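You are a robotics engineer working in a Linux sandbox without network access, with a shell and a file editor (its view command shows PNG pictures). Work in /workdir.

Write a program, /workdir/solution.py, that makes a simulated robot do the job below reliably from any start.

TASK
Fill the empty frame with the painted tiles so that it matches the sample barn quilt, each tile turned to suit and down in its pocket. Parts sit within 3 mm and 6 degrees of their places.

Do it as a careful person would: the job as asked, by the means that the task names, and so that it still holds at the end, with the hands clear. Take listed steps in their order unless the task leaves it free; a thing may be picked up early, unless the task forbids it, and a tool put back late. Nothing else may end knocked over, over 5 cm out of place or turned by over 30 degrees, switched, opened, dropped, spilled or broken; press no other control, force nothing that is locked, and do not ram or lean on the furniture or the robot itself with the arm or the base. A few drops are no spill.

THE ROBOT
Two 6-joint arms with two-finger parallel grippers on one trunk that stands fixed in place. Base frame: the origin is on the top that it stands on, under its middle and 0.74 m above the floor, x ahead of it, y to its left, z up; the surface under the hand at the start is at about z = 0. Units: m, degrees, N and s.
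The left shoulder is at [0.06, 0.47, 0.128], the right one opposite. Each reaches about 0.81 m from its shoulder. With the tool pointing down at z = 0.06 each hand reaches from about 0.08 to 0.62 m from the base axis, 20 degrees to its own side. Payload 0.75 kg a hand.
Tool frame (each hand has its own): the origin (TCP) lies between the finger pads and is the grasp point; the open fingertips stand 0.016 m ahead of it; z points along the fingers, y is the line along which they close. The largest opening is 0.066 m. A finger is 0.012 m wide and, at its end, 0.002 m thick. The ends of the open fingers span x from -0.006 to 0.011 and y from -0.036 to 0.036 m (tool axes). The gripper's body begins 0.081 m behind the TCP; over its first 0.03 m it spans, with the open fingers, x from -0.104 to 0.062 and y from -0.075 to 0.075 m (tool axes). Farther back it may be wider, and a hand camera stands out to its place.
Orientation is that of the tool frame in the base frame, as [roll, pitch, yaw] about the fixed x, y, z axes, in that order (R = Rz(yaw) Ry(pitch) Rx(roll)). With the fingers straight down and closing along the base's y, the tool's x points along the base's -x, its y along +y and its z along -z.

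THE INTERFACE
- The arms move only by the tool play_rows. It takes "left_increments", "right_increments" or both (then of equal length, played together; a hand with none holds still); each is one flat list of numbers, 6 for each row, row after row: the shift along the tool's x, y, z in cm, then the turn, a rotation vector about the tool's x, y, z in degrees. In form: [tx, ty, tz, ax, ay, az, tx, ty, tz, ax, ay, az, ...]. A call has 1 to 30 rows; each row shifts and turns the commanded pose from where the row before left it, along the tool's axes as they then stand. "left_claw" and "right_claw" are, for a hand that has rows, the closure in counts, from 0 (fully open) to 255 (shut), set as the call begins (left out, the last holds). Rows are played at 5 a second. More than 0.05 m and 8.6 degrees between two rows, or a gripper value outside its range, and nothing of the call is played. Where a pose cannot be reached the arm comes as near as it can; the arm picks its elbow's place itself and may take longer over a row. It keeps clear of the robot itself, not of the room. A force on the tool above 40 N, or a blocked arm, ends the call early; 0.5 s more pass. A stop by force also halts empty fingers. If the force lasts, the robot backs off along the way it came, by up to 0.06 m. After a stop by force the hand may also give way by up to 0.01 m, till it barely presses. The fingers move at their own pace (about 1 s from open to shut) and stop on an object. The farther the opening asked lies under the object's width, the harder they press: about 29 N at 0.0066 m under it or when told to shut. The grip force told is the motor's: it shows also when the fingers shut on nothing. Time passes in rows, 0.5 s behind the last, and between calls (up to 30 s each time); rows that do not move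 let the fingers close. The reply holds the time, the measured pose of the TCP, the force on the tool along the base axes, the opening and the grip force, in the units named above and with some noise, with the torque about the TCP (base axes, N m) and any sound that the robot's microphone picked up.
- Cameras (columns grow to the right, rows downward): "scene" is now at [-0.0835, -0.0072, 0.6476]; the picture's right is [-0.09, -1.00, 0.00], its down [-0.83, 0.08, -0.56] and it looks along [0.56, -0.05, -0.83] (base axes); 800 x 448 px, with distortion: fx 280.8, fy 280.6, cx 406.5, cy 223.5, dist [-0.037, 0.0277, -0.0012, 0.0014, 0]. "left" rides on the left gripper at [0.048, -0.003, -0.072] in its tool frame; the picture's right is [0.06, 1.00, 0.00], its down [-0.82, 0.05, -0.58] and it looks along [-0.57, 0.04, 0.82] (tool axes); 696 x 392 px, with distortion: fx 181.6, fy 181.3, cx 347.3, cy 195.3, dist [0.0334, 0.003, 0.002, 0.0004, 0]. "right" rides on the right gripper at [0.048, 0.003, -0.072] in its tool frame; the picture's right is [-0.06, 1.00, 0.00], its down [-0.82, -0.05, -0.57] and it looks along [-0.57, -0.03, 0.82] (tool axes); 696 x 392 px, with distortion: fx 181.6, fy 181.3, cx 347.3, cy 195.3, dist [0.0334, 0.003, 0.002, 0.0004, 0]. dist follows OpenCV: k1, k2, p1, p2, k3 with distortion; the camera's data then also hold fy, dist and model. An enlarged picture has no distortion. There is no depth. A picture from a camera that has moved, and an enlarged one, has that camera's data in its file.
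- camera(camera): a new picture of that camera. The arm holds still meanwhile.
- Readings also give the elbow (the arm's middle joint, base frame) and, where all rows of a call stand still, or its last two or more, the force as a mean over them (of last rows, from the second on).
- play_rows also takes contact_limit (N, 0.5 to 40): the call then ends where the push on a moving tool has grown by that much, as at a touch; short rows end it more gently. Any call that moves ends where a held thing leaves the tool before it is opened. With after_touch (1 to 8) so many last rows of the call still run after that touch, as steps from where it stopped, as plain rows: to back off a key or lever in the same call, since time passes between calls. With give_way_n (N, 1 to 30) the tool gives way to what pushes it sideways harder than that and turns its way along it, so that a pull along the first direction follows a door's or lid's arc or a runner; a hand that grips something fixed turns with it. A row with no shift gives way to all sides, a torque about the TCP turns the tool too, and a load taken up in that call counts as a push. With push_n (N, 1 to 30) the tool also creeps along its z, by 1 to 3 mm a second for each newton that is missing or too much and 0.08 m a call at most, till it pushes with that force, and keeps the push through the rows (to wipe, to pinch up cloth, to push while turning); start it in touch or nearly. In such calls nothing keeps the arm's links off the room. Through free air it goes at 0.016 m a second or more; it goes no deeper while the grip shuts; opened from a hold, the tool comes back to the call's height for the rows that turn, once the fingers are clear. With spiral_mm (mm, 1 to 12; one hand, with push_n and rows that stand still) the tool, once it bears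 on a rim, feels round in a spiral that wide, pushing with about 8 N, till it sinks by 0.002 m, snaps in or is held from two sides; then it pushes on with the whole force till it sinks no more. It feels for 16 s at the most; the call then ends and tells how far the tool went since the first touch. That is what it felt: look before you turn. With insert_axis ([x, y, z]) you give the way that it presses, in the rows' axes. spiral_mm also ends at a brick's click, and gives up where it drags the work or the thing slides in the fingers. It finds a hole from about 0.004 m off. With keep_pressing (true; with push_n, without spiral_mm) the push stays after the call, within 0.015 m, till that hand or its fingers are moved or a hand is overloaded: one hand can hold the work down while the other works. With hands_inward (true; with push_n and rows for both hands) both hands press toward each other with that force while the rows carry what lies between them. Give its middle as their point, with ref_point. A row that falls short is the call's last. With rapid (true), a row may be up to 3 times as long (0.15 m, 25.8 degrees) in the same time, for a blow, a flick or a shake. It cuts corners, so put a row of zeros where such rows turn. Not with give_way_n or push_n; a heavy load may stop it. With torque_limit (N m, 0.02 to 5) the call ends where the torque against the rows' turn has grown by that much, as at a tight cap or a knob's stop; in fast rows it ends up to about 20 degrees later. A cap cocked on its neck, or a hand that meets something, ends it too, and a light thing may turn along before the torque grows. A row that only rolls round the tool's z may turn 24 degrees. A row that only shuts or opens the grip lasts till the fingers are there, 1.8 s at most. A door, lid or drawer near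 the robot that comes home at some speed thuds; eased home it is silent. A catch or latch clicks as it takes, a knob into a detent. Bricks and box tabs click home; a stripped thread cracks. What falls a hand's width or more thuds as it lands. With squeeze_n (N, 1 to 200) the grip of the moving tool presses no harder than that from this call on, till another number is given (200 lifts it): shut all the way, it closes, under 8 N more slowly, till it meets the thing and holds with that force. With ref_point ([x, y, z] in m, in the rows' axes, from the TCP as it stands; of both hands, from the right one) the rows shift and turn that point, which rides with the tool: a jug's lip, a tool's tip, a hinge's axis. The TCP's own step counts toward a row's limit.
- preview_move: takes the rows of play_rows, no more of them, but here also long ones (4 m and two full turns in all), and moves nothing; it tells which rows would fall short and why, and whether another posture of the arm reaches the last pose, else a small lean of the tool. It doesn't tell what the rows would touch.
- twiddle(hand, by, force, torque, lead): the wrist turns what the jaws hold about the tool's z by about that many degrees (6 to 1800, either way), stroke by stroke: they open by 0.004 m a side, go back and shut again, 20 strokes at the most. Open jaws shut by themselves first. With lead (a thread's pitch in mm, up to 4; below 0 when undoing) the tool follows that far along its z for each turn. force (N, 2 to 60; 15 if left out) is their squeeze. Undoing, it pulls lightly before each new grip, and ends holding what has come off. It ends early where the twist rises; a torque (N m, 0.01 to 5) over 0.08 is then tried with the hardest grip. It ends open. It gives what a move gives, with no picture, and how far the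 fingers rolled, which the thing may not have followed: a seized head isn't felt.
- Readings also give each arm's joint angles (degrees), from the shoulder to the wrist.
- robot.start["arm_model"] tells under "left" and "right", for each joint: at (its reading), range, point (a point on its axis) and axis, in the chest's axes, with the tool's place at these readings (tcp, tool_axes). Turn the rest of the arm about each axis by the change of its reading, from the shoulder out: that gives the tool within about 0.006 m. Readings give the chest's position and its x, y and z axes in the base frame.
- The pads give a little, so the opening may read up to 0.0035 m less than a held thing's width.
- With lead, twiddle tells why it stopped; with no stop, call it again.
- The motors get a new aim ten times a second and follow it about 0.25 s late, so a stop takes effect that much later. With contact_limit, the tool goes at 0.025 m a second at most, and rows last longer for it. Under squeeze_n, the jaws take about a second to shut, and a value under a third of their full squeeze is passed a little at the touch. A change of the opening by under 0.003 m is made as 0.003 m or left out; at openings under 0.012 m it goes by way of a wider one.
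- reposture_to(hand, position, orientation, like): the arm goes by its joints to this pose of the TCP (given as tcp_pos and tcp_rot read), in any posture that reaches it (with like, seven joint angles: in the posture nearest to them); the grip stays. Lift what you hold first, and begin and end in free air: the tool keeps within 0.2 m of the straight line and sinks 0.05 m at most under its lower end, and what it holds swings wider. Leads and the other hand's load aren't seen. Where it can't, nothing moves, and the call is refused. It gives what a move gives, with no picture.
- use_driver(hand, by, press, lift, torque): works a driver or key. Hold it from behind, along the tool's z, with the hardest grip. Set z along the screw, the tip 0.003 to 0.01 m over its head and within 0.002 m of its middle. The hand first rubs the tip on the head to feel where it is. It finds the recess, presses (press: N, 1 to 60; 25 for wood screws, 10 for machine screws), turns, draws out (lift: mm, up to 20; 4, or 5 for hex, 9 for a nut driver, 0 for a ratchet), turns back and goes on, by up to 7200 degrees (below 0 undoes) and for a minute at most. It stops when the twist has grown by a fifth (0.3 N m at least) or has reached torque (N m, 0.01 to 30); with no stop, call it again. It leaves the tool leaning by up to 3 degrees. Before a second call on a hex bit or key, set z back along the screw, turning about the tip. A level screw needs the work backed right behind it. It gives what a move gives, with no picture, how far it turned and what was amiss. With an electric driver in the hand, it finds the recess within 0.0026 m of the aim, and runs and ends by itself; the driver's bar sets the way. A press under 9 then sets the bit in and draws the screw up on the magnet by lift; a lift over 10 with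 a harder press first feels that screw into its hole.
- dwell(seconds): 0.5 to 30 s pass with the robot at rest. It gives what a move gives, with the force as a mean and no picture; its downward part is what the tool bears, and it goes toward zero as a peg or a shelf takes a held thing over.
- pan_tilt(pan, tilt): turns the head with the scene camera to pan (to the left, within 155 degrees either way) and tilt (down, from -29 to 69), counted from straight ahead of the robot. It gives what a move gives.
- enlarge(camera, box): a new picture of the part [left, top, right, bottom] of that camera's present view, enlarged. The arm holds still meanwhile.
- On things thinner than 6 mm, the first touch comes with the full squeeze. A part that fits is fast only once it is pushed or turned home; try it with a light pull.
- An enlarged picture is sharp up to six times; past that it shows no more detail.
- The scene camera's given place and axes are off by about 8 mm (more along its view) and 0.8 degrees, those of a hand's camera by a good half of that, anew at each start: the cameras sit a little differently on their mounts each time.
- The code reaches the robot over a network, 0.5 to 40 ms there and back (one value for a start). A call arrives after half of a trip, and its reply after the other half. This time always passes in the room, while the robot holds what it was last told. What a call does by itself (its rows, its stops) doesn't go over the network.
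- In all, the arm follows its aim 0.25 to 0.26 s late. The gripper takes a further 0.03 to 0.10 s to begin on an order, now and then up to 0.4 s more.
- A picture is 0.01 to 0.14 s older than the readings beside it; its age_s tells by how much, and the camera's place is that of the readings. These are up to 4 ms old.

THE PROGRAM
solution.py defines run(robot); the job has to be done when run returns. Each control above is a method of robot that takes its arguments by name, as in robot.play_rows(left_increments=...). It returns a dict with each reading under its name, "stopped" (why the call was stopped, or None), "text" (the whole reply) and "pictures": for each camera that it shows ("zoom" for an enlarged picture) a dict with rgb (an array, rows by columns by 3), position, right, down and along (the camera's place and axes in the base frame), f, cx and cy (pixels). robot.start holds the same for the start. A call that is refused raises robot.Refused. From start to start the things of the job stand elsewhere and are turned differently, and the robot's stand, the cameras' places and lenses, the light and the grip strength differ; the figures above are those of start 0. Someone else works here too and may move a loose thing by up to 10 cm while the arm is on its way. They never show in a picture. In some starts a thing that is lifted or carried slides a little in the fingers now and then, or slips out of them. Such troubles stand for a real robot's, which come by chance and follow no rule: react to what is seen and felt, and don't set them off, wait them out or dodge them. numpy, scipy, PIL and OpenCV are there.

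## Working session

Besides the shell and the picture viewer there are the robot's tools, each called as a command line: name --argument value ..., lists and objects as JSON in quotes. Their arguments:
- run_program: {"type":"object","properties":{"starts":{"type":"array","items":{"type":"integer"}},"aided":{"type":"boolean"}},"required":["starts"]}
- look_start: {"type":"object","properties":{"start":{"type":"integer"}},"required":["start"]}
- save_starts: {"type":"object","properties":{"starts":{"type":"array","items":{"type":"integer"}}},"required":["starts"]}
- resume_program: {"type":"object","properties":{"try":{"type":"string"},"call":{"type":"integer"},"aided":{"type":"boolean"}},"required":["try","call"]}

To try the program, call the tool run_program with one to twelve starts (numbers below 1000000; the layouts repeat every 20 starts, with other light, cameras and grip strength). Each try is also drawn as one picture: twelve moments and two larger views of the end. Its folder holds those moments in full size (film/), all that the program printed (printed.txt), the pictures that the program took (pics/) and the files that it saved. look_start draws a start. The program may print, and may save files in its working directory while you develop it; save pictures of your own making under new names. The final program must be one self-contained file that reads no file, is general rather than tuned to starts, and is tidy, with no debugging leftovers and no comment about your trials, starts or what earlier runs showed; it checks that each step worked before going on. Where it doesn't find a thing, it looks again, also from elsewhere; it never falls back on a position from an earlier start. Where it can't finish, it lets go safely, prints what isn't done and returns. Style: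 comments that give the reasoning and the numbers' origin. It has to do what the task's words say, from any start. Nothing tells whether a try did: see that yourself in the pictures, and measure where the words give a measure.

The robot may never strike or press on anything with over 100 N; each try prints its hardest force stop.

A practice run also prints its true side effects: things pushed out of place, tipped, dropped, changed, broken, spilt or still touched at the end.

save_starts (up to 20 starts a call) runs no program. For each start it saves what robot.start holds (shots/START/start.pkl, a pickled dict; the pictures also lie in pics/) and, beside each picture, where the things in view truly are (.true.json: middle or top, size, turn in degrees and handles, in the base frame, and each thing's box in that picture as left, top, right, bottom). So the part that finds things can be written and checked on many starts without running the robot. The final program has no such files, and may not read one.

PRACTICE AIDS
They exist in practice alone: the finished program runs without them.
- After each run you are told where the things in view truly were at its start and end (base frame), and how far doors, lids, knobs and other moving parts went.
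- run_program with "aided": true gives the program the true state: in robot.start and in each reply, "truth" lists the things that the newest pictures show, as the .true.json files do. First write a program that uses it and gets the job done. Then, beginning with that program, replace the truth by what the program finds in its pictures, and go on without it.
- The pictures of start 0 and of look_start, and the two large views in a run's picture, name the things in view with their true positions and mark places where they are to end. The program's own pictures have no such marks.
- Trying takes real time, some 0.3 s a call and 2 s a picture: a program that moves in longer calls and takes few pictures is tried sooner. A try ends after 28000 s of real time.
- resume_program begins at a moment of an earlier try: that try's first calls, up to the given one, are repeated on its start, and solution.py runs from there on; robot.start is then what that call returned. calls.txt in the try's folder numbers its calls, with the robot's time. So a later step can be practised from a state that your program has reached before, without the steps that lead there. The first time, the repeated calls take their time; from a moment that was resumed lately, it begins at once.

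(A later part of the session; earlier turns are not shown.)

```bash
cd /workdir && cat src/c_arm.py src/z_dev.py
```

```text
# ---------------------------------------------------------------------- arms

class Trouble(Exception):
    """A step did not work out; the scene has to be looked at anew."""


JOINTS = [0, 1, 3, 4, 5, 6]             # the third of the seven readings is fixed
TIPS = pose((0, 0, 0.016))              # the fingertips, seen from the TCP
DOWN = pose(turn=np.diag([-1., 1, -1]))
WRIST_BACK = 0.216                      # from the fingertips to the wrist's centre
LINK = 0.303                            # upper arm and forearm are about equally long
LONGEST_REACH = 2 * LINK - 7 * MM
FOOT_EDGE = 0.1                         # sideways from the shoulder; a wall may stand just beyond
EASY_REACH = 0.51                       # beyond it the hand's scatter grows from 1 to several mm
FULL_OPENING = 66.1 * MM
TRAVEL_Z = 0.07                         # a held tile then clears the others by 25 mm
HAND_VIEW = [150, 20, 545, 242]         # the part of the picture ahead of the fingers
WIDE_VIEW = [70, 0, 626, 313]
TIP_VIEW = [240, 95, 460, 219]

# What the readings do not tell, with its usual size: the place of the arm's
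# foot, the zeros of four joints, the seat of the hand and the sag of three links.
ERROR_SIZES = np.r_[spread(12, (0.5, 0.5, 3)), np.full(4, 3 * DEG),
                    spread(2.5, (0.6, 0.6, 3)), np.full(3, 3 * DEG)]

# A joint follows its aim only once that leads by enough to beat the friction.
# Middle and half width of this dead band, fitted to free moves of these arms;
# two parts grow with gravity's lever about the joint (per metre).
SAG = np.array([0, 2.23, 1.81, 2.5, 0, 0]) * DEG
FRICTION = np.array([0.1, 0.15, 0.43, 0.12, 0.19, 0.12]) * DEG
LOAD_FRICTION = np.array([0, 1.27, 0, 0, 0, 0]) * DEG
ROW_UNITS = spread(10, 1)               # rows are given in centimetres and degrees


def read_pose(reply, side):
    turn = Rotation.from_euler("xyz", reply[side + "_tcp_rot"], degrees=True)
    return pose(reply[side + "_tcp_pos"], turn.as_matrix())


class Arm:
    """One arm, moved by the true pose of its fingertips."""

    def __init__(self, robot, side):
        self.robot, self.side = robot, side
        self.outwards = 1 if side == "left" else -1
        # Beside the board, out of the head camera's sight lines and the other arm's way.
        self.parking = pose((0.33, 0.42 * self.outwards, 0.24)) @ DOWN
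        start = robot.start
        model = start["arm_model"][side]
        self.home = np.radians(model["at"])[JOINTS]
        self.limits = np.radians(model["range"])[JOINTS]
        self.points = np.array(model["point"])[JOINTS] + start["chest position"]
        self.axes = unit(np.array(model["axis"])[JOINTS])
        self.home_tcp = read_pose(start, side)
        self.stated_mount = inverse(self.home_tcp) @ camera_pose(start["pictures"][side])
        self.mount = inverse(TIPS) @ self.stated_mount
        self.errors = np.zeros(len(ERROR_SIZES))
        self.doubt = np.diag(ERROR_SIZES ** 2)
        self.joints = self.aim = self.home
        self.command, self.command_known = self.home_tcp, False     # the pose that rows start from
        self.gap = start[side + "_finger_gap"]
        self.tile = self.held = None    # the tile in the fingers, and its pose seen from their tips

    # Kinematics

    def tcp(self, joints):
        """The TCP as the robot reads it, and its Jacobian."""
        chain, axes, points = np.eye(4), [], []
        for axis, point, angle in zip(self.axes, self.points, joints - self.home):
            axes.append(chain[:3, :3] @ axis)
            points.append(apply(chain, point))
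            link = pose(turn=axis * angle)
            link[:3, 3] = point - link[:3, :3] @ point
            chain = chain @ link
        chain = chain @ self.home_tcp
        return chain, np.vstack([np.cross(axes, chain[:3, 3] - points).T, np.transpose(axes)])

    def read_tcp(self, joints):
        return self.tcp(joints)[0]

    def tips(self, joints=None, errors=None):
        """Where the fingertips truly are at these joint readings."""
        joints = self.joints if joints is None else joints
        errors = self.errors if errors is None else errors
        levers = self.tcp(joints)[1][2]     # gravity's lever about each joint
        bend = np.r_[0, errors[6:10], 0] + levers * np.r_[0, errors[[16, 17, 18, 18]], 0]
        foot = stepped(pose(self.points[1]), errors[:6]) @ pose(-self.points[1])
        return stepped(foot @ self.tcp(joints + bend)[0] @ TIPS, errors[10:16])

    def solve(self, target, joints, forward):
        """Newton's method for forward(joints) = target, from the given joints."""
        for _ in range(40):
            miss = twist(forward(joints), target)
            if np.abs(miss).max() < 1e-5:
                return joints
            slope = self.tcp(joints)[1]
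            step = np.linalg.solve(slope.T @ slope + 1e-6 * np.eye(6), slope.T @ miss)
            joints = joints + step * min(1, 0.3 / np.abs(step).max())
            joints[2] = max(joints[2], 4 * DEG)     # the elbow stays up
        raise Trouble(f"the {self.side} arm cannot reach")

    def joints_for(self, tips, near=None):
        joints = self.solve(tips, self.joints if near is None else near, self.tips).copy()
        joints[5] = wrapped(joints[5])
        if np.any(joints < self.limits[:, 0] + 2 * DEG) or np.any(joints > self.limits[:, 1] - 2 * DEG):
            raise Trouble(f"the {self.side} arm would meet a joint's limit")
        return joints

    def short_step(self, tips, joints):
        """Joint angles after a short step, and which joints rest in it.

        The dead bands of shoulder and elbow are some 10 mm wide at the hand,
        and turning them round spoils the height. So both rest in a level step,
        and the shoulder wherever it would have to rise. The hand pitches
        instead, by a degree for 4 mm.
        """
        usual, spared = self.joints_for(tips, joints), joints
        level = abs(tips[2, 3] - self.tips(joints)[2, 3]) < 0.5 * MM
        resting = np.array([0, level or usual[1] < joints[1], level, 0, 0, 0], bool)
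        for _ in range(5):
            slope = self.tcp(spared)[1]
            slope[:3, 1] = 0                        # this column now stands for the pitch,
            if level:
                slope[:, 2] = np.r_[UP, 0, 0, 0]    # and this one for the height
            step = np.linalg.solve(slope, twist(self.tips(spared), tips))
            pitch, step[resting] = abs(step[1]), 0
            spared = spared + np.clip(step, -0.2, 0.2)
        if resting.any() and pitch < 2.5 * DEG and np.abs(step).max() < 1e-3:
            return spared, resting
        return usual, np.zeros(6, bool)

    def shoulder(self):
        return self.points[1] + self.errors[:3]

    def wrist(self, tips):
        """The wrist's centre, seen from the shoulder."""
        return apply(tips, -UP * WRIST_BACK) - self.shoulder()

    def reach(self, tips):
        return np.linalg.norm(self.wrist(tips))

    def elbow_out(self, tips):
        """How far the elbow's housing (0.11 wide) stands out sideways from the shoulder.

        With the hand near the arm's foot the upper arm leans back and outwards.
        Its crooked end lies 11.3 degrees behind the line to the elbow's joint.
        """
        x, y, z = self.wrist(tips)
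        flat = np.hypot(x, y)
        slope = np.arctan2(z, flat) + np.arccos(min(1, self.reach(tips) / (2 * LINK))) + 11.3 * DEG
        return ((LINK * np.cos(slope) - 0.015) * y * self.outwards + 0.055 * abs(x)) / flat

    def strain(self, tips):
        """0 for an easy pose, growing towards a stretched or a cramped arm, infinite out of reach."""
        x, y, _ = self.wrist(tips)
        roll = wrapped(np.arctan2(y, x) - yaw_of(tips @ DOWN))
        if self.reach(tips) > LONGEST_REACH or abs(roll) > 160 * DEG:
            return np.inf
        return ((max(0, self.reach(tips) - EASY_REACH) / 0.043) ** 2
                + (max(0, self.elbow_out(tips) - FOOT_EDGE) / 0.005) ** 2)

    def farther(self, tips, distance):
        """The pose moved level, away from the shoulder."""
        return shifted(tips, distance * unit((tips[:3, 3] - self.shoulder()) * (1, 1, 0)))

    def drawn_in(self, tips, spare=8 * MM):
        """The pose, moved towards the shoulder till that much reach is to spare."""
        while self.reach(tips) > LONGEST_REACH - spare and abs(tips[2, 3]) < 0.3:
            tips = self.farther(tips, -2 * MM)
        return tips

    # Motion

    def line(self, start, end, step):
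        """Joint angles along a line of the TCP, which bends round the shoulder
        where the elbow would stand out. The wrist's roll is spread evenly over
        it, so that it never passes its stop."""
        first, last = self.read_tcp(start), self.read_tcp(end)
        swing = np.cross(first[:3, 2], last[:3, 2])
        swing *= np.arccos(min(1, first[:3, 2] @ last[:3, 2])) / (np.linalg.norm(swing) + 1e-12)
        shift = last[:3, 3] - first[:3, 3]
        turn = np.linalg.norm(swing) + abs(end[5] - start[5]) + 1.5 * abs(end[0] - start[0])
        count = int(np.ceil(max(np.linalg.norm(shift) / step, turn / (8 * DEG), 1)))
        widest = max(FOOT_EDGE, self.elbow_out(self.tips(start)), self.elbow_out(self.tips(end))) + 2 * MM
        path = [start]
        for part in np.arange(1, count) / count:
            between = pose(first[:3, 3] + part * shift, pose(turn=part * swing)[:3, :3] @ first[:3, :3])
            for detour in np.arange(0, 0.1, 0.004):
                joints = self.solve(self.farther(between, detour), path[-1], self.read_tcp).copy()
                if self.elbow_out(self.tips(joints)) < widest:
                    break
            joints[5] = start[5] + part * (end[5] - start[5])
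            path.append(joints)
        return path[1:] + [end]

    def band(self, joints):
        """Middle and half width of each joint's dead band."""
        levers = self.tcp(joints)[1][2]
        return SAG * levers, FRICTION + LOAD_FRICTION * np.abs(levers)

    def move(self, *legs, opening=None, fine=False):
        """Takes the fingertips along legs of (pose, step per row).

        Each joint's aim is led by its dead band in the way that it has to
        turn, and a row of its own takes up the band where a leg begins. In
        fine moves no joint turns round within a leg.
        """
        aims, joints = [], self.joints
        middle, half = self.band(joints)
        edge = np.clip((self.aim - joints - middle) / half, -1, 1)
        for target, step in legs:
            if fine:
                end, resting = self.short_step(target, joints)
                count = int(np.linalg.norm(twist(self.tips(joints), target)[:3]) / step) + 1
                path = np.linspace(joints, end, count + 1)[1:]
            else:
                path, resting = self.line(joints, self.joints_for(target, joints), step), False
            for index, following in enumerate(path):
                change = following - joints
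                wanted = np.where(np.abs(change) > 0.03 * DEG / len(path), np.sign(change), edge)
                wanted = np.where(resting, 0, wanted)
                if index == 0 and np.any(np.abs(wanted - edge) > 0.7):
                    aims.append(joints + middle + wanted * half)
                joints, edge = following, wanted
                middle, half = self.band(joints)
                aims.append(joints + middle + edge * half)
        self.play(aims + [aims[-1]], opening)

    def level(self, target):
        """The pose at the present height of the fingertips."""
        return shifted(target, UP * (self.tips()[2, 3] - target[2, 3]))

    def place(self, target, step, tolerance):
        """A fine move, corrected till the fingertips are over the target."""
        self.move((target, step), fine=True)
        for _ in range(2):
            if np.abs(twist(self.tips(), target)[:2]).max() > tolerance:
                self.move((self.level(target), 1 * MM), fine=True)

    def lower(self, target, step, tolerance, slide=False):
        """A fine move down, carried on while the fingertips stay too high.
        With slide, they first go level till they are over the target.
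        Returns how much too high they ended."""
        deeper = 0
        for _ in range(3):
            legs = [(self.level(target), 1.5 * MM)] if slide else []
            self.move(*legs, (shifted(target, -UP * deeper), step), fine=True)
            high = self.tips()[2, 3] - target[2, 3]
            if high < tolerance:
                break
            deeper, step = min(deeper + 0.8 * high, 3 * MM), 1 * MM
        return high

    def read(self, reply):
        """The pose is read more finely than the joints, so these are worked out from it."""
        self.gap = reply[self.side + "_finger_gap"]
        self.joints = self.solve(read_pose(reply, self.side),
                                 np.radians(reply[self.side + "_joint angles"])[JOINTS], self.read_tcp)
        if reply["stopped"] or "out of reach" in reply["text"]:
            self.aim = self.joints + self.band(self.joints)[0]
            self.command, self.command_known = self.read_tcp(self.aim), False
            raise Trouble(f"the {self.side} arm stopped: {reply['stopped'] or 'out of reach'}")

    def play(self, aims, opening=None):
        """Plays joint aims as rows of the TCP."""
        rows, command = [], self.command
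        for aim in aims:
            following = self.read_tcp(aim)
            step = difference(command, following)
            parts = int(max(np.linalg.norm(step[:3]) / 0.049, np.linalg.norm(step[3:]) / (8.5 * DEG))) + 1
            for left in range(parts, 0, -1):
                # The robot keeps two decimals of a row; the next row makes up for the rest.
                rows.append(np.round(difference(command, following) / left / ROW_UNITS, 2))
                command = stepped(command, rows[-1] * ROW_UNITS)
        for first in range(0, len(rows), 30):
            order = {self.side + "_increments": np.ravel(rows[first:first + 30]).tolist()}
            if opening is not None:
                order[self.side + "_claw"] = int(round(255 * (1 - opening / FULL_OPENING)))
            self.read(self.robot.play_rows(**order))
        self.aim, self.command = aims[-1], command

    def reposture(self, tips):
        """Rows only shift a command that the robot does not tell; this names it outright."""
        aim = self.joints_for(tips)
        tcp = self.read_tcp(aim)
        position = tcp[:3, 3].round(3)
        angles = Rotation.from_matrix(tcp[:3, :3]).as_euler("xyz", degrees=True).round(1)
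        self.read(self.robot.reposture_to(hand=self.side, position=position.tolist(), orientation=angles.tolist(),
                                          like=np.insert(aim / DEG, 2, 0).tolist()))
        self.command = pose(position, Rotation.from_euler("xyz", angles, degrees=True).as_matrix())
        self.aim, self.command_known = aim, True

    def regain_command(self):
        """After a stop: straight up into free air, and there a new command."""
        if not self.command_known:
            here = self.tips()
            high = self.drawn_in(shifted(here, UP * max(0.01, 0.1 - here[2, 3])))
            self.move((here @ pose(-UP * 8 * MM), 3 * MM), (high, 0.01))
            self.reposture(high)

    def set_opening(self, opening):
        """Works the fingers alone, and waits till they have come to rest."""
        for _ in range(3):
            before = self.gap
            self.play([self.aim] * 3, opening)
            if abs(self.gap - opening) < MM or abs(self.gap - before) < 0.3 * MM or (opening == 0 and self.grips()):
                break

    def grips(self):
        """Whether the opening is that of a held tile; the pads give by up to 3.5 mm."""
        return 2 * HALF_TILE - 4 * MM < self.gap < 2 * HALF_TILE + 0.8 * MM

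    def open_ground(self, tips):
        """The nearest place at travel height where the hand may swing round
        freely: clear of the easel ahead and the camera's pole behind."""
        place = np.array([np.clip(tips[0, 3], 0.22, 0.42), np.clip(tips[1, 3], -0.42, 0.42),
                          max(tips[2, 3], TRAVEL_Z)])
        return shifted(tips, place - tips[:3, 3])

    def travel(self, target, opening=None):
        """Up, across the open ground, and to the target, the last part slowly."""
        here = self.tips()
        raised = [self.drawn_in(shifted(p, UP * max(0, TRAVEL_Z - p[2, 3])), 0) for p in (here, target)]
        route = [raised[0]]
        if np.linalg.norm(difference(here, target)[3:]) > 15 * DEG or abs(here[1, 3] - target[1, 3]) > 0.1:
            route += [p for p in map(self.open_ground, raised) if self.strain(p) < np.inf]
        route.append(raised[1])
        speed = 0.025 if self.tile else 0.04
        legs, last = [], here
        for waypoint in route:
            if np.abs(difference(last, waypoint)).max() > 2 * MM:
                legs.append((waypoint, speed if legs else 0.015))
                last = waypoint
        self.move(*legs, (target, 5 * MM), opening=opening)

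    def park(self):
        if np.linalg.norm(self.tips()[:3, 3] - self.parking[:3, 3]) > 0.04:
            self.travel(self.parking)

    # The hand's camera

    def look(self, box=HAND_VIEW):
        """A view from the hand, with the fingers masked."""
        picture = self.robot.enlarge(camera=self.side, box=box)["pictures"]["zoom"]
        self.joints = self.solve(camera_pose(picture) @ inverse(self.stated_mount), self.joints, self.read_tcp)
        tips = self.tips()
        view = View(picture, tips @ self.mount)
        for side in (-1, 1):
            wedge = finger_points(self.gap, side, *np.meshgrid((-1, 1), (0, 1), (0, 0.07))).reshape(-1, 3)
            knuckle = (0.02, side * (self.gap / 2 + 0.05), -0.055)
            view.hide(apply(tips, np.vstack([wedge, knuckle])))
        return view

    def find_fingers(self):
        """Learns how the camera sits relative to the fingertips."""
        picture = self.robot.enlarge(camera=self.side, box=TIP_VIEW)["pictures"]["zoom"]
        fit = fit_fingers(View(picture, self.mount), self.gap)
        if fit.share > 0.65:
            self.mount = inverse(fit.pose) @ self.mount
        return fit.share > 0.65

    def learn_errors(self, fit, frame):
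        """Corrects the model so that the frame, as just seen, lies at frame
        (iterated Kalman filter)."""
        in_hand = inverse(self.tips()) @ fit.pose
        noise = np.linalg.inv(fit.information + np.diag(spread(100, 30) ** -2.0))
        noise += np.diag(spread(0.4, 0.15) ** 2)    # what the model cannot follow

        def miss(errors):
            return difference(frame, self.tips(errors=errors) @ in_hand)

        errors = self.errors
        for _ in range(2):
            now = miss(errors)
            slope = np.column_stack([(miss(errors + step) - now) / 1e-5
                                     for step in np.eye(len(errors)) * 1e-5])
            gain = self.doubt @ slope.T @ np.linalg.inv(slope @ self.doubt @ slope.T + noise)
            errors = self.errors - gain @ (now + slope @ (self.errors - errors))
        self.errors = errors
        self.doubt = self.doubt - gain @ slope @ self.doubt + np.diag((0.005 * ERROR_SIZES) ** 2)



# ---- development hooks (never part of the final program)
import pickle, time, traceback
_LOG = []; _OUT = []; _N = [0]; _FAULT = {}
np.set_printoptions(precision=2, suppress=True, linewidth=220)
def _say(*a):
    _OUT.append('%d ' % _N[0] + ' '.join(str(x) for x in a))
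class _Rec:
    def __init__(s, robot):
        s._r = robot; s.start = robot.start; s.Refused = robot.Refused
    def __getattr__(s, name):
        def call(**kw):
            r = getattr(s._r, name)(**kw); _N[0] += 1
            q = dict(r); q['pictures'] = {k: {a: b for a, b in p.items() if a != 'rgb'} for k, p in r['pictures'].items()}
            _LOG.append((name, kw, q))
            if r.get('stopped'): _say('STOPPED', r['stopped'])
            return r
        return call
def _d(v): return np.r_[v[:3] / MM, v[3:] / DEG].round(1)
def _wd(a, b): return _d(twist(a, b))
def _hook(owner, name, after=None, before=None):
    f = owner[name] if isinstance(owner, dict) else getattr(owner, name)
    def g(*a, **k):
        if before: before(*a, **k)
        r = f(*a, **k)
        if after: after(r, *a, **k)
        return r
    owner.__setitem__(name, g) if isinstance(owner, dict) else setattr(owner, name, g)
def _moved(r, s, *legs, **k):
    if _C.get('on'): return _say('  slide', len(legs), _corners(s), 'err', _wd(legs[-1][0], s.tips())[:3], 'el', round(s.joints[2] / DEG), 'F', _LOG[-1][2].get(s.side + '_contact_force'))
    t = legs[-1][0]
    _say('  move', s.side[0], (t[:3, 3] / MM).round(0), 'err', _wd(t, s.tips()), 'el', round(s.joints[2] / DEG), 'F', _LOG[-1][2].get(s.side + '_contact_force'), 'gap', round(s.gap / MM, 1), 'fine' if k.get('fine') else '', len(legs))
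_hook(Arm, 'move', _moved)
_hook(Arm, 'set_opening', lambda r, s, o: _say('  claw', round(o / MM), round(s.gap / MM, 1), _LOG[-1][2][s.side + '_finger_force'], (s.tips()[:3, 3] / MM).round(1)))
_hook(Arm, 'find_fingers', lambda r, s: _say('fingers', r, s.mount[:3, 3] / MM))
_hook(Arm, 'learn_errors', before=lambda s, fit, frame: _say('  frame', s.side[0], round(fit.share, 2), fit.count, _d(difference(frame, fit.pose))))
_hook(Job, 'calibrate', lambda r, s, a: _say('cal', _d(a.errors[:6]), a.errors[6:10] / DEG, _d(a.errors[10:16]), a.errors[16:] / DEG))
_hook(Job, 'free_hands', before=lambda s: _C.clear())
_hook(Job, 'survey', lambda r, s: _say('survey', len(s.seated), len(s.loose), ' '.join('%s%d,%d,%d/%d' % (t.kind[0], *(t.pose[:3, 3] / MM).round(), round(tilt_of(t.pose) / DEG)) for t in s.loose)))
_hook(Job, 'pick', before=lambda s, a, t, g: _say('PICK', a.side, t.kind, (t.pose[:3, 3] / MM).round(), 'tilt', round(tilt_of(t.pose) / DEG), g[0], round(g[1] / DEG), 't', [r for r in _LOG if 'time_s' in r[2]][-1][2]['time_s']))
_hook(Job, 'insert', before=lambda s, a, p, g: _say('INSERT', p, a.side, 'lean', round(g[1] / DEG), 'yaw', round(yaw_of(s.seat(p) @ inverse(a.held) @ DOWN) / DEG)))
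_hook(Job, 'set_down', before=lambda s, a: _say('SETDOWN'))
_C = {}
def _corners(a):
    p, f = _C['p'], _C['f']
    low = np.where(at_rim(p), np.sign(pocket_middle(p)[:2]), (-1, a.outwards))
    c = apply(inverse(f), foot_corners(a.tips() @ a.held)) - pocket_middle(p); c[:, :2] *= low
    c = c[[np.argmax(c[:, 0] * u + c[:, 1] * v) for u, v in ((1, 1), (-1, 1), (1, -1), (-1, -1))]] / MM
    return 'gap %s far %s z %s yaw %.1f' % ((20.5 - c[0, :2]).round(1), (20.5 + c[3, :2]).round(1), c[:, 2].round(1), wrapped(yaw_of(inverse(f) @ a.tips() @ a.held) - _C['y']) / DEG)
_hook(Job, 'slide_in', before=lambda s, a, p, f, k: (_C.update(p=p, f=f, y=s.pattern[p][1], on=1), _say('TRY', p, a.side, 'close', 'x' if abs(a.tips()[0, 1]) > .7 else 'y', 'el', round(a.joints[2] / DEG), 'tilt', round(tilt_of(a.tips()) / DEG), k)))
_hook(Job, 'confirm', lambda r, s, a, t, p: _say('CONFIRM', r))
_hook(Job, 'inspect', before=lambda s, t, p: _say('INSPECT', p))
_H = [None]
_hook(Job, 'measure_held', lambda r, s, a, v: _say('  held', (a.held[:3, 3] / MM).round(1), 'change', _wd(_H[0], a.held), 'RESULT ' + _corners(a) if _C.pop('on', 0) else ''), lambda s, a, v: _H.__setitem__(0, a.held))
_hook(globals(), 'fit_tile', lambda r, v, g, *a, **k: (v.camera[2, 3] < .4 or a[1][2] < .002) and _say('    tile' if v.camera[2, 3] < .4 else '    headtile', round(r.share, 2), r.count, _wd(g, r.pose), 'z', round(r.pose[2, 3] / MM, 1)))
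_print = print
def print(*a): _say('PRINT', *a); _print(_N[0], *a)
_run = run
def run(robot):
    t0 = time.time(); c0 = time.process_time()
    try: _run(_Rec(robot))
    except Exception: _say(traceback.format_exc()); _print(traceback.format_exc()[-600:])
    finally:
        _print('calls', _N[0], 'real', round(time.time() - t0), 'cpu', round(time.process_time() - c0), *['%s %d' % (k, sum(k in l for l in _OUT)) for k in ('INSERT', 'TRY', 'SETDOWN', 'INSPECT', 'survey')])
        if type(robot).__name__ != 'Replay':
            pickle.dump((robot.start, _LOG), open('log.pkl', 'wb')); open('trace.txt', 'w').write('\n'.join(_OUT) + '\n')
```

```bash
cd /workdir && cat src/d_job.py
```

```text
# ------------------------------------------------------------------- the job

GRIP_DEPTH = 6 * MM     # deeper, a finger would meet the rim or jam between two tiles
DEEPEST_GRIP = 10.5 * MM    # with a finger on the rim, the tile is then still just in its pocket
RELEASE_OPENING = 43 * MM
ENTRY_GAP = 2.1 * MM    # between a tile's leading corner and its walls: three times the arm's scatter
HOVER = TILE_HEIGHT + 10 * MM       # of that corner over the floor, while the hand takes aim
FLAT = 4.5 * DEG        # a tile needs at least 6 degrees to stick in its pocket
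LEANS = np.array([0, 10, -10, 20, -20, 30, -30]) * DEG
HAND = Block(np.eye(4), (-0.104, -0.075, -0.2), (0.075, 0.075, -0.085))     # from the fingertips
HAND_CORNERS = np.array(list(itertools.product(*zip(HAND.low, HAND.high))))
HANDOVER_COST = 3       # against about 1 for a stretched arm, a leaning hand or a tight gap
MOST_STEPS = 70         # the job takes some twenty, handovers included
MOST_SETBACKS = 8       # in a row


class Tile:
    def __init__(self, kind, placed):
        self.kind, self.pose = kind, placed


def grip_pose(side, lean):
    """The fingertips in the tile's frame: on one of its four sides, leaning
    about the line along which they close."""
    return pose(-UP * GRIP_DEPTH, UP * side * np.pi / 2) @ DOWN @ pose(turn=(0, lean, 0))


def at_travel_height(tips):
    return shifted(tips, UP * max(0, TRAVEL_Z - tips[2, 3]))


def at_rim(pocket):
    """Whether the pocket touches the rim, along the frame's x and along its y."""
    return np.isin(pocket, (0, 3))


def near_any(placed, tiles, distance=0.012):
    return any(np.linalg.norm(tile.pose[:2, 3] - placed[:2, 3]) < distance for tile in tiles)


class Job:
    def __init__(self, robot):
        self.robot = robot
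        self.arms = [Arm(robot, "left"), Arm(robot, "right")]
        self.head = np.eye(4)   # how the head camera is off its stated seat
        self.overview = self.frame = self.pattern = self.sample = None
        self.loose = []
        self.seated = {}
        self.failures = []      # (place, arm, what) of attempts that did not work
        self.surveyed = False   # nothing has been touched since the last survey

    # The head camera

    def head_view(self, low, high):
        """An enlarged view of a box of the room."""
        corners = np.array(list(itertools.product(*zip(low, high))))
        pixels = self.overview.project(corners)
        size = self.overview.free.shape[::-1]
        box = np.r_[np.maximum(pixels.min(0), 0), np.minimum(pixels.max(0), size)]
        picture = self.robot.enlarge(camera="scene", box=box.astype(int).tolist())["pictures"]["zoom"]
        return View(picture, camera_pose(picture) @ self.head)

    def find_frame_and_sample(self):
        for pan, tilt in ((0, 54), (-8, 48), (8, 60), (5, 50)):
            self.robot.pan_tilt(pan=pan, tilt=tilt)
            picture = self.robot.camera(camera="scene")["pictures"]["scene"]
            self.overview, self.head = View(picture, camera_pose(picture)), np.eye(4)
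            view = self.head_view((0.14, -0.22, 0), (0.48, 0.22, 0.03))
            guess = spot_frame(view, pose((0.31, 0, FLOOR_Z)), (0.09, 0.14), np.arange(-24, 25, 3) * DEG)
            fit = fit_edges(view, guess, frame_edges, (5, 3, 2, 1, 1), guess, spread(20, 3))
            if fit.share < 0.5:
                continue
            # The frame lies level on the board, which shows how the camera is off.
            self.frame = pose((*fit.pose[:2, 3], FLOOR_Z), UP * yaw_of(fit.pose))
            self.head = inverse(view.camera) @ self.frame @ inverse(fit.pose) @ view.camera
            sample = read_sample(self.head_view((0.52, -0.26, 0), (0.72, 0.26, 0.25)))
            if sample:
                self.pattern, self.sample = sample
                return
        raise Trouble("the frame or the sample was not found")

    def seat(self, pocket, frame=None):
        """The pose of the tile that belongs in the pocket."""
        frame = self.frame if frame is None else frame
        return frame @ pose(pocket_middle(pocket) + UP * TILE_HEIGHT, UP * self.pattern[pocket][1])

    def tiles(self):
        return self.loose + list(self.seated.values())

    def blocks(self, but=None, margin=0.0):
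        return [tile_block(tile.pose, margin) for tile in self.tiles() if tile is not but]

    def missing_kinds(self):
        wanted = [kind for kind, _ in self.pattern.values()]
        known = [tile.kind for tile in self.tiles()]
        return [kind for kind in KEY_COLOURS if known.count(kind) < wanted.count(kind)]

    def add_tiles(self, view, middle, half):
        """Adds the loose tiles that the view shows with their tops in a patch round middle."""
        view.hide(apply(self.sample, (SIDES + np.roll(SIDES, 1, 0)) * 2.1 * PITCH))
        view = view.behind(self.blocks() + frame_blocks(self.frame))
        found = []
        for kind in self.missing_kinds():
            for guess in spot_tiles(view, kind, middle, half):
                if not near_any(guess, self.tiles()):
                    fit = fit_tile(view, guess, kind, spread((10, 10, 8), 15))
                    found.append((fit.share, Tile(kind, fit.pose)))
        for share, tile in sorted(found, key=lambda entry: -entry[0]):
            # Halves of neighbouring tiles can look like one more tile between them,
            # so one that overlaps others has to be seen all round.
            overlaps = near_any(tile.pose, self.tiles(), 0.034)
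            if share > (0.85 if overlaps else 0.6) and not near_any(tile.pose, self.tiles()):
                self.loose.append(tile)

    def check_seated(self, view):
        """Takes tiles off the list of seated ones if the view does not show them so."""
        fits = {pocket: fit_tile(view.behind(self.blocks(tile) + frame_blocks(self.frame)),
                                 tile.pose, tile.kind, spread((3, 3, 1), 5))
                for pocket, tile in self.seated.items()}
        offs = {pocket: twist(self.seat(pocket), fit.pose) for pocket, fit in fits.items() if fit.share > 0.6}
        # What all tiles are off by is the camera's error.
        common = np.median([np.zeros(2)] + [off[:2] for off in offs.values()], axis=0)
        for pocket, fit in fits.items():
            off = offs.get(pocket)
            if off is None:
                del self.seated[pocket]
            elif np.linalg.norm(off[:2] - common) > 3 * MM or np.abs(off[3:]).max() > FLAT:
                self.loose.append(Tile(self.seated.pop(pocket).kind, fit.pose))

    def survey(self):
        """Checks that the seated tiles are still there and finds all the others."""
        for arm in self.arms:
            arm.park()
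        self.loose = []
        middle = self.frame[:3, 3]
        view = self.head_view(middle - (0.13, 0.13, 0), middle + (0.13, 0.13, 0.04))
        self.check_seated(view)
        self.add_tiles(view, middle + UP * (TILE_HEIGHT + DIVIDER_HEIGHT / 2), (HALF_FRAME, HALF_FRAME))
        top = BOARD_Z + TILE_HEIGHT
        for side in (1, -1):
            if self.missing_kinds():
                self.add_tiles(self.head_view((0.07, -0.04 * side, 0), (0.62, 0.58 * side, 0.03)),
                               (0.34, 0.28 * side, top), (0.27, 0.3))
        # What the head does not see, the hands look for from above.
        for arm in self.arms:
            for x, y in ((0.36, 0.46), (0.47, 0.27), (0.42, 0.08), (0.27, 0.04), (0.25, 0.24)):
                if self.missing_kinds():
                    arm.travel(pose((x, y * arm.outwards, 0.12)) @ DOWN, FULL_OPENING)
                    self.add_tiles(arm.look(WIDE_VIEW), (x, y * arm.outwards, top), (0.16, 0.16))
            arm.park()
        self.surveyed = True

    # Calibration

    def calibrate(self, arm):
        """Finds the fingertips in the hand's picture, then looks at the frame from all round."""
        for y, z in ((0.3, 0.16), (0.36, 0.12), (0.22, 0.2), (0.46, 0.1)):
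            arm.travel(pose((0.33, y * arm.outwards, z)) @ DOWN, FULL_OPENING)
            if arm.find_fingers():
                break
        else:
            raise Trouble(f"the {arm.side} fingertips were not found")
        good = 0
        # Shift from the frame's middle towards this arm's side, height, yaw and lean.
        for x, y, z, yaw, lean in ((-0.02, 0.06, 0.15, 0, 0), (0, 0.08, 0.1, -90, -15), (0.05, 0.05, 0.08, -160, 0),
                                   (-0.05, 0.03, 0.07, 60, 12), (-0.04, 0.07, 0.06, -30, 0),
                                   (-0.04, 0.05, 0.13, -45, 0), (0, 0.06, 0.12, -120, 0)):
            place = np.r_[self.frame[0, 3] + x, self.frame[1, 3] + y * arm.outwards, z]
            target = pose(place, UP * yaw * DEG * arm.outwards) @ DOWN @ pose(turn=(0, lean * DEG, 0))
            arm.travel(arm.drawn_in(target))
            view = arm.look()
            near = 0.05 if good == 0 else 0.018
            guess = spot_frame(view, self.frame, (near, near), yaw_of(self.frame) + np.arange(-8, 9, 2) * DEG,
                               np.arange(-2, 3) * near / 4)
            fit = fit_edges(view, guess, frame_edges, (7, 5, 3, 2, 1, 1), guess, spread(15, 4))
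            if fit.share > 0.55 and fit.count > 60:
                arm.learn_errors(fit, self.frame)
                good += 1
            if good == 4:
                break
        if good < 3:
            raise Trouble(f"the {arm.side} hand's camera did not find the frame")
        arm.park()

    # Planning

    def failed(self, placed, arm, what):
        return sum(np.linalg.norm(place - placed[:2, 3]) < 0.015 and (who, did) == (arm, what)
                   for place, who, did in self.failures)

    def hand_fits(self, arm, tips):
        """Whether the gripper's body clears the table, the easel, the arm's own
        foot and the pole of the head camera."""
        body = Block(tips, HAND.low, HAND.high)
        easel = apply(self.sample, [(x, y, 0) for x in np.arange(-0.1, 0.12, 0.03)
                                    for y in np.arange(-0.1, 0.11, 0.04)])
        columns = [(*foot, z) for foot in (arm.shoulder()[:2], (-0.025, 0)) for z in (0.05, 0.1, 0.15, 0.2)]
        return (apply(tips, HAND_CORNERS)[:, 2].min() > 0.042 and body.distance(easel).min() > 0.025
                and body.distance(columns).min() > 0.07)

    def finger_room(self, tile, side):
        """The widest opening, up to 56 mm, at which the fingers pass the tile's neighbours."""
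        foot = pose(self.sample[:3, 3] * (1, 1, 0), UP * yaw_of(self.sample))
        blocks = [tile_block(other.pose) for other in self.tiles() if other is not tile
                  and np.linalg.norm(other.pose[:3, 3] - tile.pose[:3, 3]) < 0.08]
        blocks += frame_blocks(self.frame) + [Block(foot, (-0.06, -0.115, 0), (0.1, 0.115, 0.05))]
        for opening in np.arange(56, 43, -2) * MM:
            points = np.vstack([finger_points(opening, end, *np.meshgrid((-1, 1), (0, 1), (0, GRIP_DEPTH, 0.02)))
                                .reshape(-1, 3) for end in (-1, 1)])
            points = apply(tile.pose @ grip_pose(side, 0), points)
            if min(block.distance(points).min() for block in blocks) > 1.5 * MM:
                break
        return opening

    def pick_costs(self, arm, tile):
        """{(side, lean): cost} of the grips with which the arm can take the tile."""
        costs = {}
        if np.linalg.norm(tile.pose[:3, 3] - arm.shoulder()) > 0.75:
            return costs
        for side in range(4):
            tightness = (56 * MM - self.finger_room(tile, side)) / (6 * MM)
            for lean in LEANS:
                tips = tile.pose @ grip_pose(side, lean)
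                cost = max(arm.strain(tips), arm.strain(at_travel_height(tips)))
                if cost < np.inf and tilt_of(tips) < 40 * DEG and self.hand_fits(arm, tips):
                    overhang = np.abs(apply(tips, HAND_CORNERS)[:, 1]).max() - abs(arm.shoulder()[1]) - FOOT_EDGE
                    cost += (lean / (20 * DEG)) ** 2 + (max(0, overhang) / 0.03) ** 2
                    costs[side, lean] = (cost / 2 + tightness ** 2
                                         + 2 * self.failed(tile.pose, arm, ("pick", side)))
        return costs

    def place_costs(self, arm, pocket):
        """{(side, lean): cost} of the grips with which the arm can fill the pocket.

        A hand that leans by 20 degrees rises or sinks as it slides the tile to
        its walls, which is worse than a handover.
        """
        costs = {}
        seat = self.seat(pocket)
        for side, lean in itertools.product(range(4), LEANS[:5]):
            tips = self.entry(arm, pocket, self.frame, ENTRY_GAP, 0) @ grip_pose(side, lean)
            cost = max(arm.strain(tips), arm.strain(at_travel_height(tips)))
            if cost < np.inf:
                beside = sum(near_any(shifted(seat, end * PITCH * tips[:3, 1]), self.seated.values())
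                             for end in (-1, 1))
                costs[side, lean] = (cost + 0.5 * beside + abs(lean / (10 * DEG)) ** 3
                                     + 4 * self.failed(seat, arm, ("insert", side % 2)))
        return costs

    def best_way(self, picks, places):
        """(cost, arm, grip, direct): straight into the pocket, or else to be handed over."""
        ways = [(np.inf, None, None, False)]
        easiest = min([cost for costs in places.values() for cost in costs.values()], default=0)
        for arm, costs in picks.items():
            for grip, cost in costs.items():
                ways.append((cost + places[arm].get(grip, np.inf), arm, grip, True))
                ways.append((cost + HANDOVER_COST + easiest, arm, grip, False))
        return min(ways, key=lambda way: way[0])

    def pick_options(self, tile):
        return {arm: self.pick_costs(arm, tile) for arm in self.arms}

    def place_options(self, pocket):
        return {arm: self.place_costs(arm, pocket) if pocket else {} for arm in self.arms}

    def plan(self):
        """The next pocket and its tile.

        Pockets are filled row by row, so that one finger always has a free
        side. Tiles are shared out so that few have to change hands.
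        """
        empty = [pocket for pocket in POCKETS if pocket not in self.seated]
        for pocket in empty:
            kind = self.pattern[pocket][0]
            tiles = [tile for tile in self.loose if tile.kind == kind]
            pockets = [p for p in empty if self.pattern[p][0] == kind]
            places = [self.place_options(p) for p in pockets]
            # When tiles are short, the earlier pockets get them.
            costs = np.array([[min(self.best_way(picks, place)[0] + 20 * k, 1000) for k, place in enumerate(places)]
                              for picks in map(self.pick_options, tiles)]).reshape(len(tiles), len(pockets))
            for t, p in zip(*linear_sum_assignment(costs)):
                if pockets[p] == pocket and costs[t, p] < 1000:
                    return pocket, tiles[t]
        raise Trouble("no tile in reach for the empty pockets")

    def take_turn(self, arm):
        """Only one arm at a time works over the board."""
        for other in self.arms:
            if other is not arm:
                other.park()

    # Taking and carrying

    def refind(self, arm, tile, search):
        """Measures a loose tile with the hand's camera."""
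        view = arm.look().behind(self.blocks(tile) + frame_blocks(self.frame))
        guesses = [tile.pose]
        if search:
            for guess in spot_tiles(view, tile.kind, tile.pose[:3, 3], (0.025, 0.025)):
                turn = UP * wrapped(yaw_of(guess) - yaw_of(tile.pose))
                guesses.insert(0, pose(guess[:3, 3], pose(turn=turn)[:3, :3] @ tile.pose[:3, :3]))
        best = Fit(tile.pose, 0.0, 0, None)
        for guess in guesses:
            best = max(best, fit_tile(view, guess, tile.kind, spread(10, 12)), key=lambda fit: fit.share)
            if best.share > 0.85:
                break
        if best.share < 0.65 or abs(wrapped(yaw_of(best.pose) - yaw_of(tile.pose))) > 20 * DEG:
            raise Trouble(f"the {tile.kind} tile is not where it was")
        tile.pose = best.pose

    def pick(self, arm, tile, grip):
        """Looks from above, again from close by, and takes the tile."""
        hold = grip_pose(*grip)
        self.take_turn(arm)
        self.failures.append((tile.pose[:2, 3], arm, ("pick", grip[0])))
        opening = self.finger_room(tile, grip[0])
        arm.travel(at_travel_height(tile.pose @ pose(UP * 0.03) @ hold if tile.pose[2, 3] > 0.04
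                                    else tile.pose @ hold), opening)
        self.refind(arm, tile, search=True)
        arm.move((tile.pose @ pose(UP * (GRIP_DEPTH + 9 * MM)) @ hold, 7 * MM))
        self.refind(arm, tile, search=False)
        self.surveyed = False
        if opening < 50 * MM:
            arm.place(tile.pose @ pose(UP * (GRIP_DEPTH + 3 * MM)) @ hold, 2 * MM, 0.6 * MM)
        if arm.lower(tile.pose @ hold, 3 * MM, 1.3 * MM) > 2.5 * MM:
            raise Trouble("the fingers did not get down beside the tile")
        slip = difference(inverse(hold), inverse(arm.tips()) @ tile.pose)
        # Closing centres the tile and squares it with the pads.
        arm.tile, arm.held = tile, inverse(hold) @ pose(slip[:3] * (1 - np.abs(hold[:3, 1]).round()))
        self.loose.remove(tile)
        arm.set_opening(0)
        if not arm.grips():
            raise Trouble("the fingers did not close on the tile's sides")
        self.failures.pop()

    def measure_held(self, arm, view):
        """Measures the held tile, which may have slid or tipped between the pads."""
        tips = arm.tips()
        across = np.abs(arm.held[1, :3]).round()
        sigma = np.r_[5 * MM - 4.3 * MM * across, 1.5 * DEG + 8 * DEG * across]
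        fit = fit_tile(view, tips @ arm.held, arm.tile.kind, sigma)
        for slide in (8 * MM, -8 * MM, 15 * MM, -15 * MM):
            if fit.share < 0.75:
                other = fit_tile(view, tips @ pose((slide, 0, 0)) @ arm.held, arm.tile.kind, 2 * sigma)
                fit = max(fit, other, key=lambda f: f.share)
        if fit.share < 0.6 or not arm.grips():
            raise Trouble("the tile does not sit in the fingers")
        arm.held = inverse(tips) @ fit.pose

    def let_go(self, arm, opening):
        arm.set_opening(opening)
        arm.tile = None
        here = arm.tips()
        arm.move((here @ pose(-UP * 8 * MM), 3 * MM), (arm.drawn_in(shifted(here, UP * 0.028), 0), 7 * MM))

    def set_down(self, arm):
        """Lays the held tile on the table before the board, where both arms reach."""
        tile = arm.tile

        def cost(spot):
            tips = spot @ inverse(arm.held)
            room = min([0.075] + [np.linalg.norm(spot[:2, 3] - other.pose[:2, 3]) for other in self.loose])
            return (arm.strain(at_travel_height(tips)) + 8 * (not self.hand_fits(arm, tips))
                    + ((0.075 - room) / 0.007) ** 2 + 3 * self.failed(spot, arm, "set down")
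                    + 10 * abs(spot[1, 3]) + 0.2 * abs(yaw_of(tips @ DOWN)))

        # 0.172 from the frame's middle, a tile is just clear of the board's edge.
        spot = min((pose((self.frame[0, 3] - 0.172, y, TILE_HEIGHT), UP * yaw)
                    for y in np.arange(-5, 6) * 0.03 for yaw in np.arange(0, 360, 15) * DEG), key=cost)
        self.failures.append((spot[:2, 3], arm, "set down"))
        arm.travel(shifted(spot, UP * 0.012) @ inverse(arm.held))
        with contextlib.suppress(Trouble):      # it has to be put down even so
            self.measure_held(arm, arm.look())
        # The table is known by the hand's staying behind its aim.
        for depth in (5, 10, 15):
            arm.move((shifted(spot, -UP * depth * MM) @ inverse(arm.held), 2.5 * MM), fine=True)
            if (arm.tips() @ arm.held)[2, 3] > spot[2, 3] - (depth - 3) * MM:
                break
        tile.pose = arm.tips() @ arm.held
        arm.play([arm.joints + arm.band(arm.joints)[0]])
        self.loose.append(tile)
        self.let_go(arm, 52 * MM)
        self.failures.pop()

    # Seating

    def measure_frame(self, view, tile_pose):
        """The frame as the arm's model places it near this pose."""
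        clear = view.behind(self.blocks(margin=1.5 * MM) + [tile_block(tile_pose, 1.5 * MM)])
        return fit_edges(clear, self.frame, frame_edges, (3, 2, 1, 0.7), self.frame, spread(1.0, 0.35))

    def entry(self, arm, pocket, frame, gaps, height, most_tilt=np.inf):
        """The tile tipped towards one corner, which stands gaps off its two walls
        and height over the floor.

        The corner points to a rim if there is one: that is high enough to guide
        an almost level tile. Towards a divider it takes 6 degrees to get the
        corner in before the far edge touches down.
        """
        low = np.where(at_rim(pocket), np.sign(pocket_middle(pocket)[:2]), (-1, arm.outwards))
        tilts = np.minimum(np.where(at_rim(pocket), 3, 6) * DEG, most_tilt)
        corner = pocket_middle(pocket) + np.r_[low * (HALF_POCKET - gaps), height]
        return (frame @ pose(corner, np.cross(UP, np.r_[low * tilts, 0]))
                @ pose(np.r_[-low * HALF_TILE, TILE_HEIGHT], UP * self.pattern[pocket][1]))

    def take_aim(self, arm):
        """Measures the held tile and the frame in one picture; returns the frame."""
        view = arm.look()
        self.measure_held(arm, view)
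        fit = self.measure_frame(view, arm.tips() @ arm.held)
        in_hand = inverse(arm.tips()) @ fit.pose
        if fit.count > 25:
            arm.learn_errors(fit, self.frame)
        return arm.tips() @ in_hand

    def slide_in(self, arm, pocket, frame, firmness):
        """Lowers one corner into the pocket, slides it to the walls, and goes down along them."""
        def tips_at(*entry):
            return self.entry(arm, pocket, frame, *entry) @ inverse(arm.held)

        rims = at_rim(pocket)
        # Aiming three times the arm's scatter beyond a wall presses on it with 2 to 3 N.
        beyond = -np.where(rims, 2.2, 3) * MM * firmness
        arm.place(tips_at(ENTRY_GAP, TILE_HEIGHT + 3 * MM), 3 * MM, 1.2 * MM)
        arm.place(tips_at(ENTRY_GAP, RIM_HEIGHT + 2 * MM), 2.5 * MM, 0.9 * MM)
        # Each slide is made 3 mm under its wall's top, with the far edge still clear.
        if rims.any():
            height = RIM_HEIGHT - 3.3 * MM
            arm.lower(tips_at(ENTRY_GAP, height), 2 * MM, 1 * MM)
        if not rims.all():
            height = DIVIDER_HEIGHT - 2.8 * MM
            arm.lower(tips_at(np.where(rims, beyond, ENTRY_GAP), height), 1.5 * MM, 0.8 * MM, slide=rims.any())
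        arm.move((arm.level(tips_at(beyond, height)), 1.5 * MM), (tips_at(beyond, 2.5 * MM, 3 * DEG), 1.5 * MM),
                 (tips_at(0.3 * MM, -1.5 * MM, 1.5 * DEG), 2 * MM), fine=True)

    def insert(self, arm, pocket, grip):
        """Seats the held tile; it is let go only once all its corners are down."""
        tile = arm.tile
        self.failures.append((self.seat(pocket)[:2, 3], arm, ("insert", grip[0] % 2)))
        arm.travel(self.entry(arm, pocket, self.frame, ENTRY_GAP, HOVER) @ inverse(arm.held))
        for firmness in (1, 1.5, 1, 2):
            frame = self.take_aim(arm)
            shift = difference(grip_pose(*grip), inverse(arm.held))
            if inverse(arm.held)[2, 3] < -DEEPEST_GRIP or abs(shift[4]) > 12 * DEG:
                raise Trouble("the tile has shifted too far in the fingers")
            self.slide_in(arm, pocket, frame, firmness)
            self.measure_held(arm, arm.look().behind(self.blocks() + frame_blocks(frame)))
            heights = apply(inverse(frame), foot_corners(arm.tips() @ arm.held))[:, 2]
            if heights.max() < DIVIDER_HEIGHT - 1.1 * MM:    # the measure is good to a millimetre
                break
            arm.move((shifted(arm.tips(), UP * (HOVER - heights.min())), 4 * MM))
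        else:
            raise Trouble("the tile does not go into its pocket")
        tile.pose = arm.tips() @ arm.held
        self.let_go(arm, RELEASE_OPENING)
        if not self.confirm(arm, tile, pocket):
            raise Trouble("the tile does not lie flat in its pocket")
        self.failures.pop()

    def confirm(self, arm, tile, pocket):
        """Counts the tile as seated if the hand's camera shows it flat in its pocket."""
        view = arm.look()
        frame = self.measure_frame(view, tile.pose).pose
        seat = self.seat(pocket, frame)
        view = view.behind(self.blocks(tile) + frame_blocks(frame))
        fit = fit_tile(view, seat, tile.kind, spread(5, 8))
        if fit.share < 0.85:
            fit = max(fit, fit_tile(view, tile.pose, tile.kind, spread(5, 8)), key=lambda f: f.share)
        if fit.share < 0.6:
            return False
        # A tile that lies on the dividers stands 4 to 8 mm high.
        off = difference(seat, fit.pose)
        if np.abs(off[:3]).max() > 3 * MM or np.abs(off[3:]).max() > FLAT:
            tile.pose = fit.pose
            return False
        if tile in self.loose:
            self.loose.remove(tile)
        tile.pose, self.seated[pocket] = self.seat(pocket), tile
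        return True

    def inspect(self, tile, pocket):
        """Has the nearer hand look whether a tile that the head saw at its pocket is down in it."""
        above = [(arm, shifted(self.seat(pocket) @ grip_pose(side, lean), UP * 0.032))
                 for arm in self.arms for side in range(4) for lean in LEANS[:3]]
        arm, tips = min(above, key=lambda way: way[0].strain(at_travel_height(way[1])) + 10 * tilt_of(way[1]))
        self.take_turn(arm)
        arm.travel(tips, 50 * MM)
        return self.confirm(arm, tile, pocket)

    def own_pocket(self, tile):
        """The empty pocket at which the tile lies, if it is the right one and rightly turned."""
        for pocket in POCKETS:
            seat = self.seat(pocket)
            if (pocket not in self.seated and self.pattern[pocket][0] == tile.kind
                    and near_any(seat, [tile]) and abs(difference(seat, tile.pose)[5]) < 15 * DEG):
                return pocket
        return None

    # The course of the job

    def carry(self, tile, pocket):
        """Takes the tile to its pocket, or else to the table between the arms."""
        _, arm, grip, direct = self.best_way(self.pick_options(tile), self.place_options(pocket))
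        if arm is None:
            raise Trouble(f"the {tile.kind} tile is out of reach")
        self.pick(arm, tile, grip)
        if direct:
            self.insert(arm, pocket, grip)
        else:
            self.set_down(arm)

    def step(self):
        """Clears a stray tile off the frame, else reseats one, else fills the next pocket."""
        on_frame = [tile for tile in self.loose
                    if np.abs((inverse(self.frame) @ tile.pose)[:2, 3]).max() < 2 * PITCH + 1.2 * HALF_TILE]
        strays = [tile for tile in on_frame if self.own_pocket(tile) is None]
        if strays:
            self.carry(max(strays, key=lambda stray: stray.pose[2, 3]), None)
            self.survey()       # it may have hidden others
        elif on_frame:
            tile, pocket = on_frame[0], self.own_pocket(on_frame[0])
            if not self.inspect(tile, pocket):
                self.carry(tile, pocket)
        else:
            pocket, tile = self.plan()
            self.carry(tile, pocket)

    def free_hands(self):
        """Puts down whatever is still held and takes both arms out of the way."""
        for arm in self.arms:
            if arm.tile and not arm.grips():
                # It has slipped out, or is pinched askew at the place where it lay.
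                arm.tile = None
                arm.set_opening(max(arm.gap + 6 * MM, 12 * MM))
            arm.regain_command()
            if arm.tile:
                self.set_down(arm)
        for arm in self.arms:
            arm.park()
            arm.reposture(arm.parking)      # a stop changes the command of the resting arm, too

    def do(self):
        for arm in self.arms:
            arm.reposture(arm.parking)
        self.find_frame_and_sample()
        for arm in self.arms:
            self.calibrate(arm)
        setbacks, upset = 0, True
        for _ in range(MOST_STEPS):
            done = len(self.seated)
            try:
                if upset or (done == len(POCKETS) and not self.surveyed):
                    self.free_hands()
                    self.survey()
                    upset = False
                if len(self.seated) == len(POCKETS):
                    return
                self.step()
            except (Trouble, self.robot.Refused) as trouble:
                print("Looking again:", trouble)
                setbacks, upset = setbacks + 1, True
            if len(self.seated) > done:
                setbacks = 0
            if setbacks == MOST_SETBACKS:
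                return


def run(robot):
    job = Job(robot)
    try:
        job.do()
    except (Trouble, robot.Refused) as trouble:
        print("Stopped:", trouble)
    for _ in range(4):
        with contextlib.suppress(Trouble, robot.Refused):
            job.free_hands()
            break
    missing = [pocket for pocket in POCKETS if pocket not in job.seated]
    print(f"Not done: pockets (row, column) {missing}." if missing else "The quilt is complete.")
```

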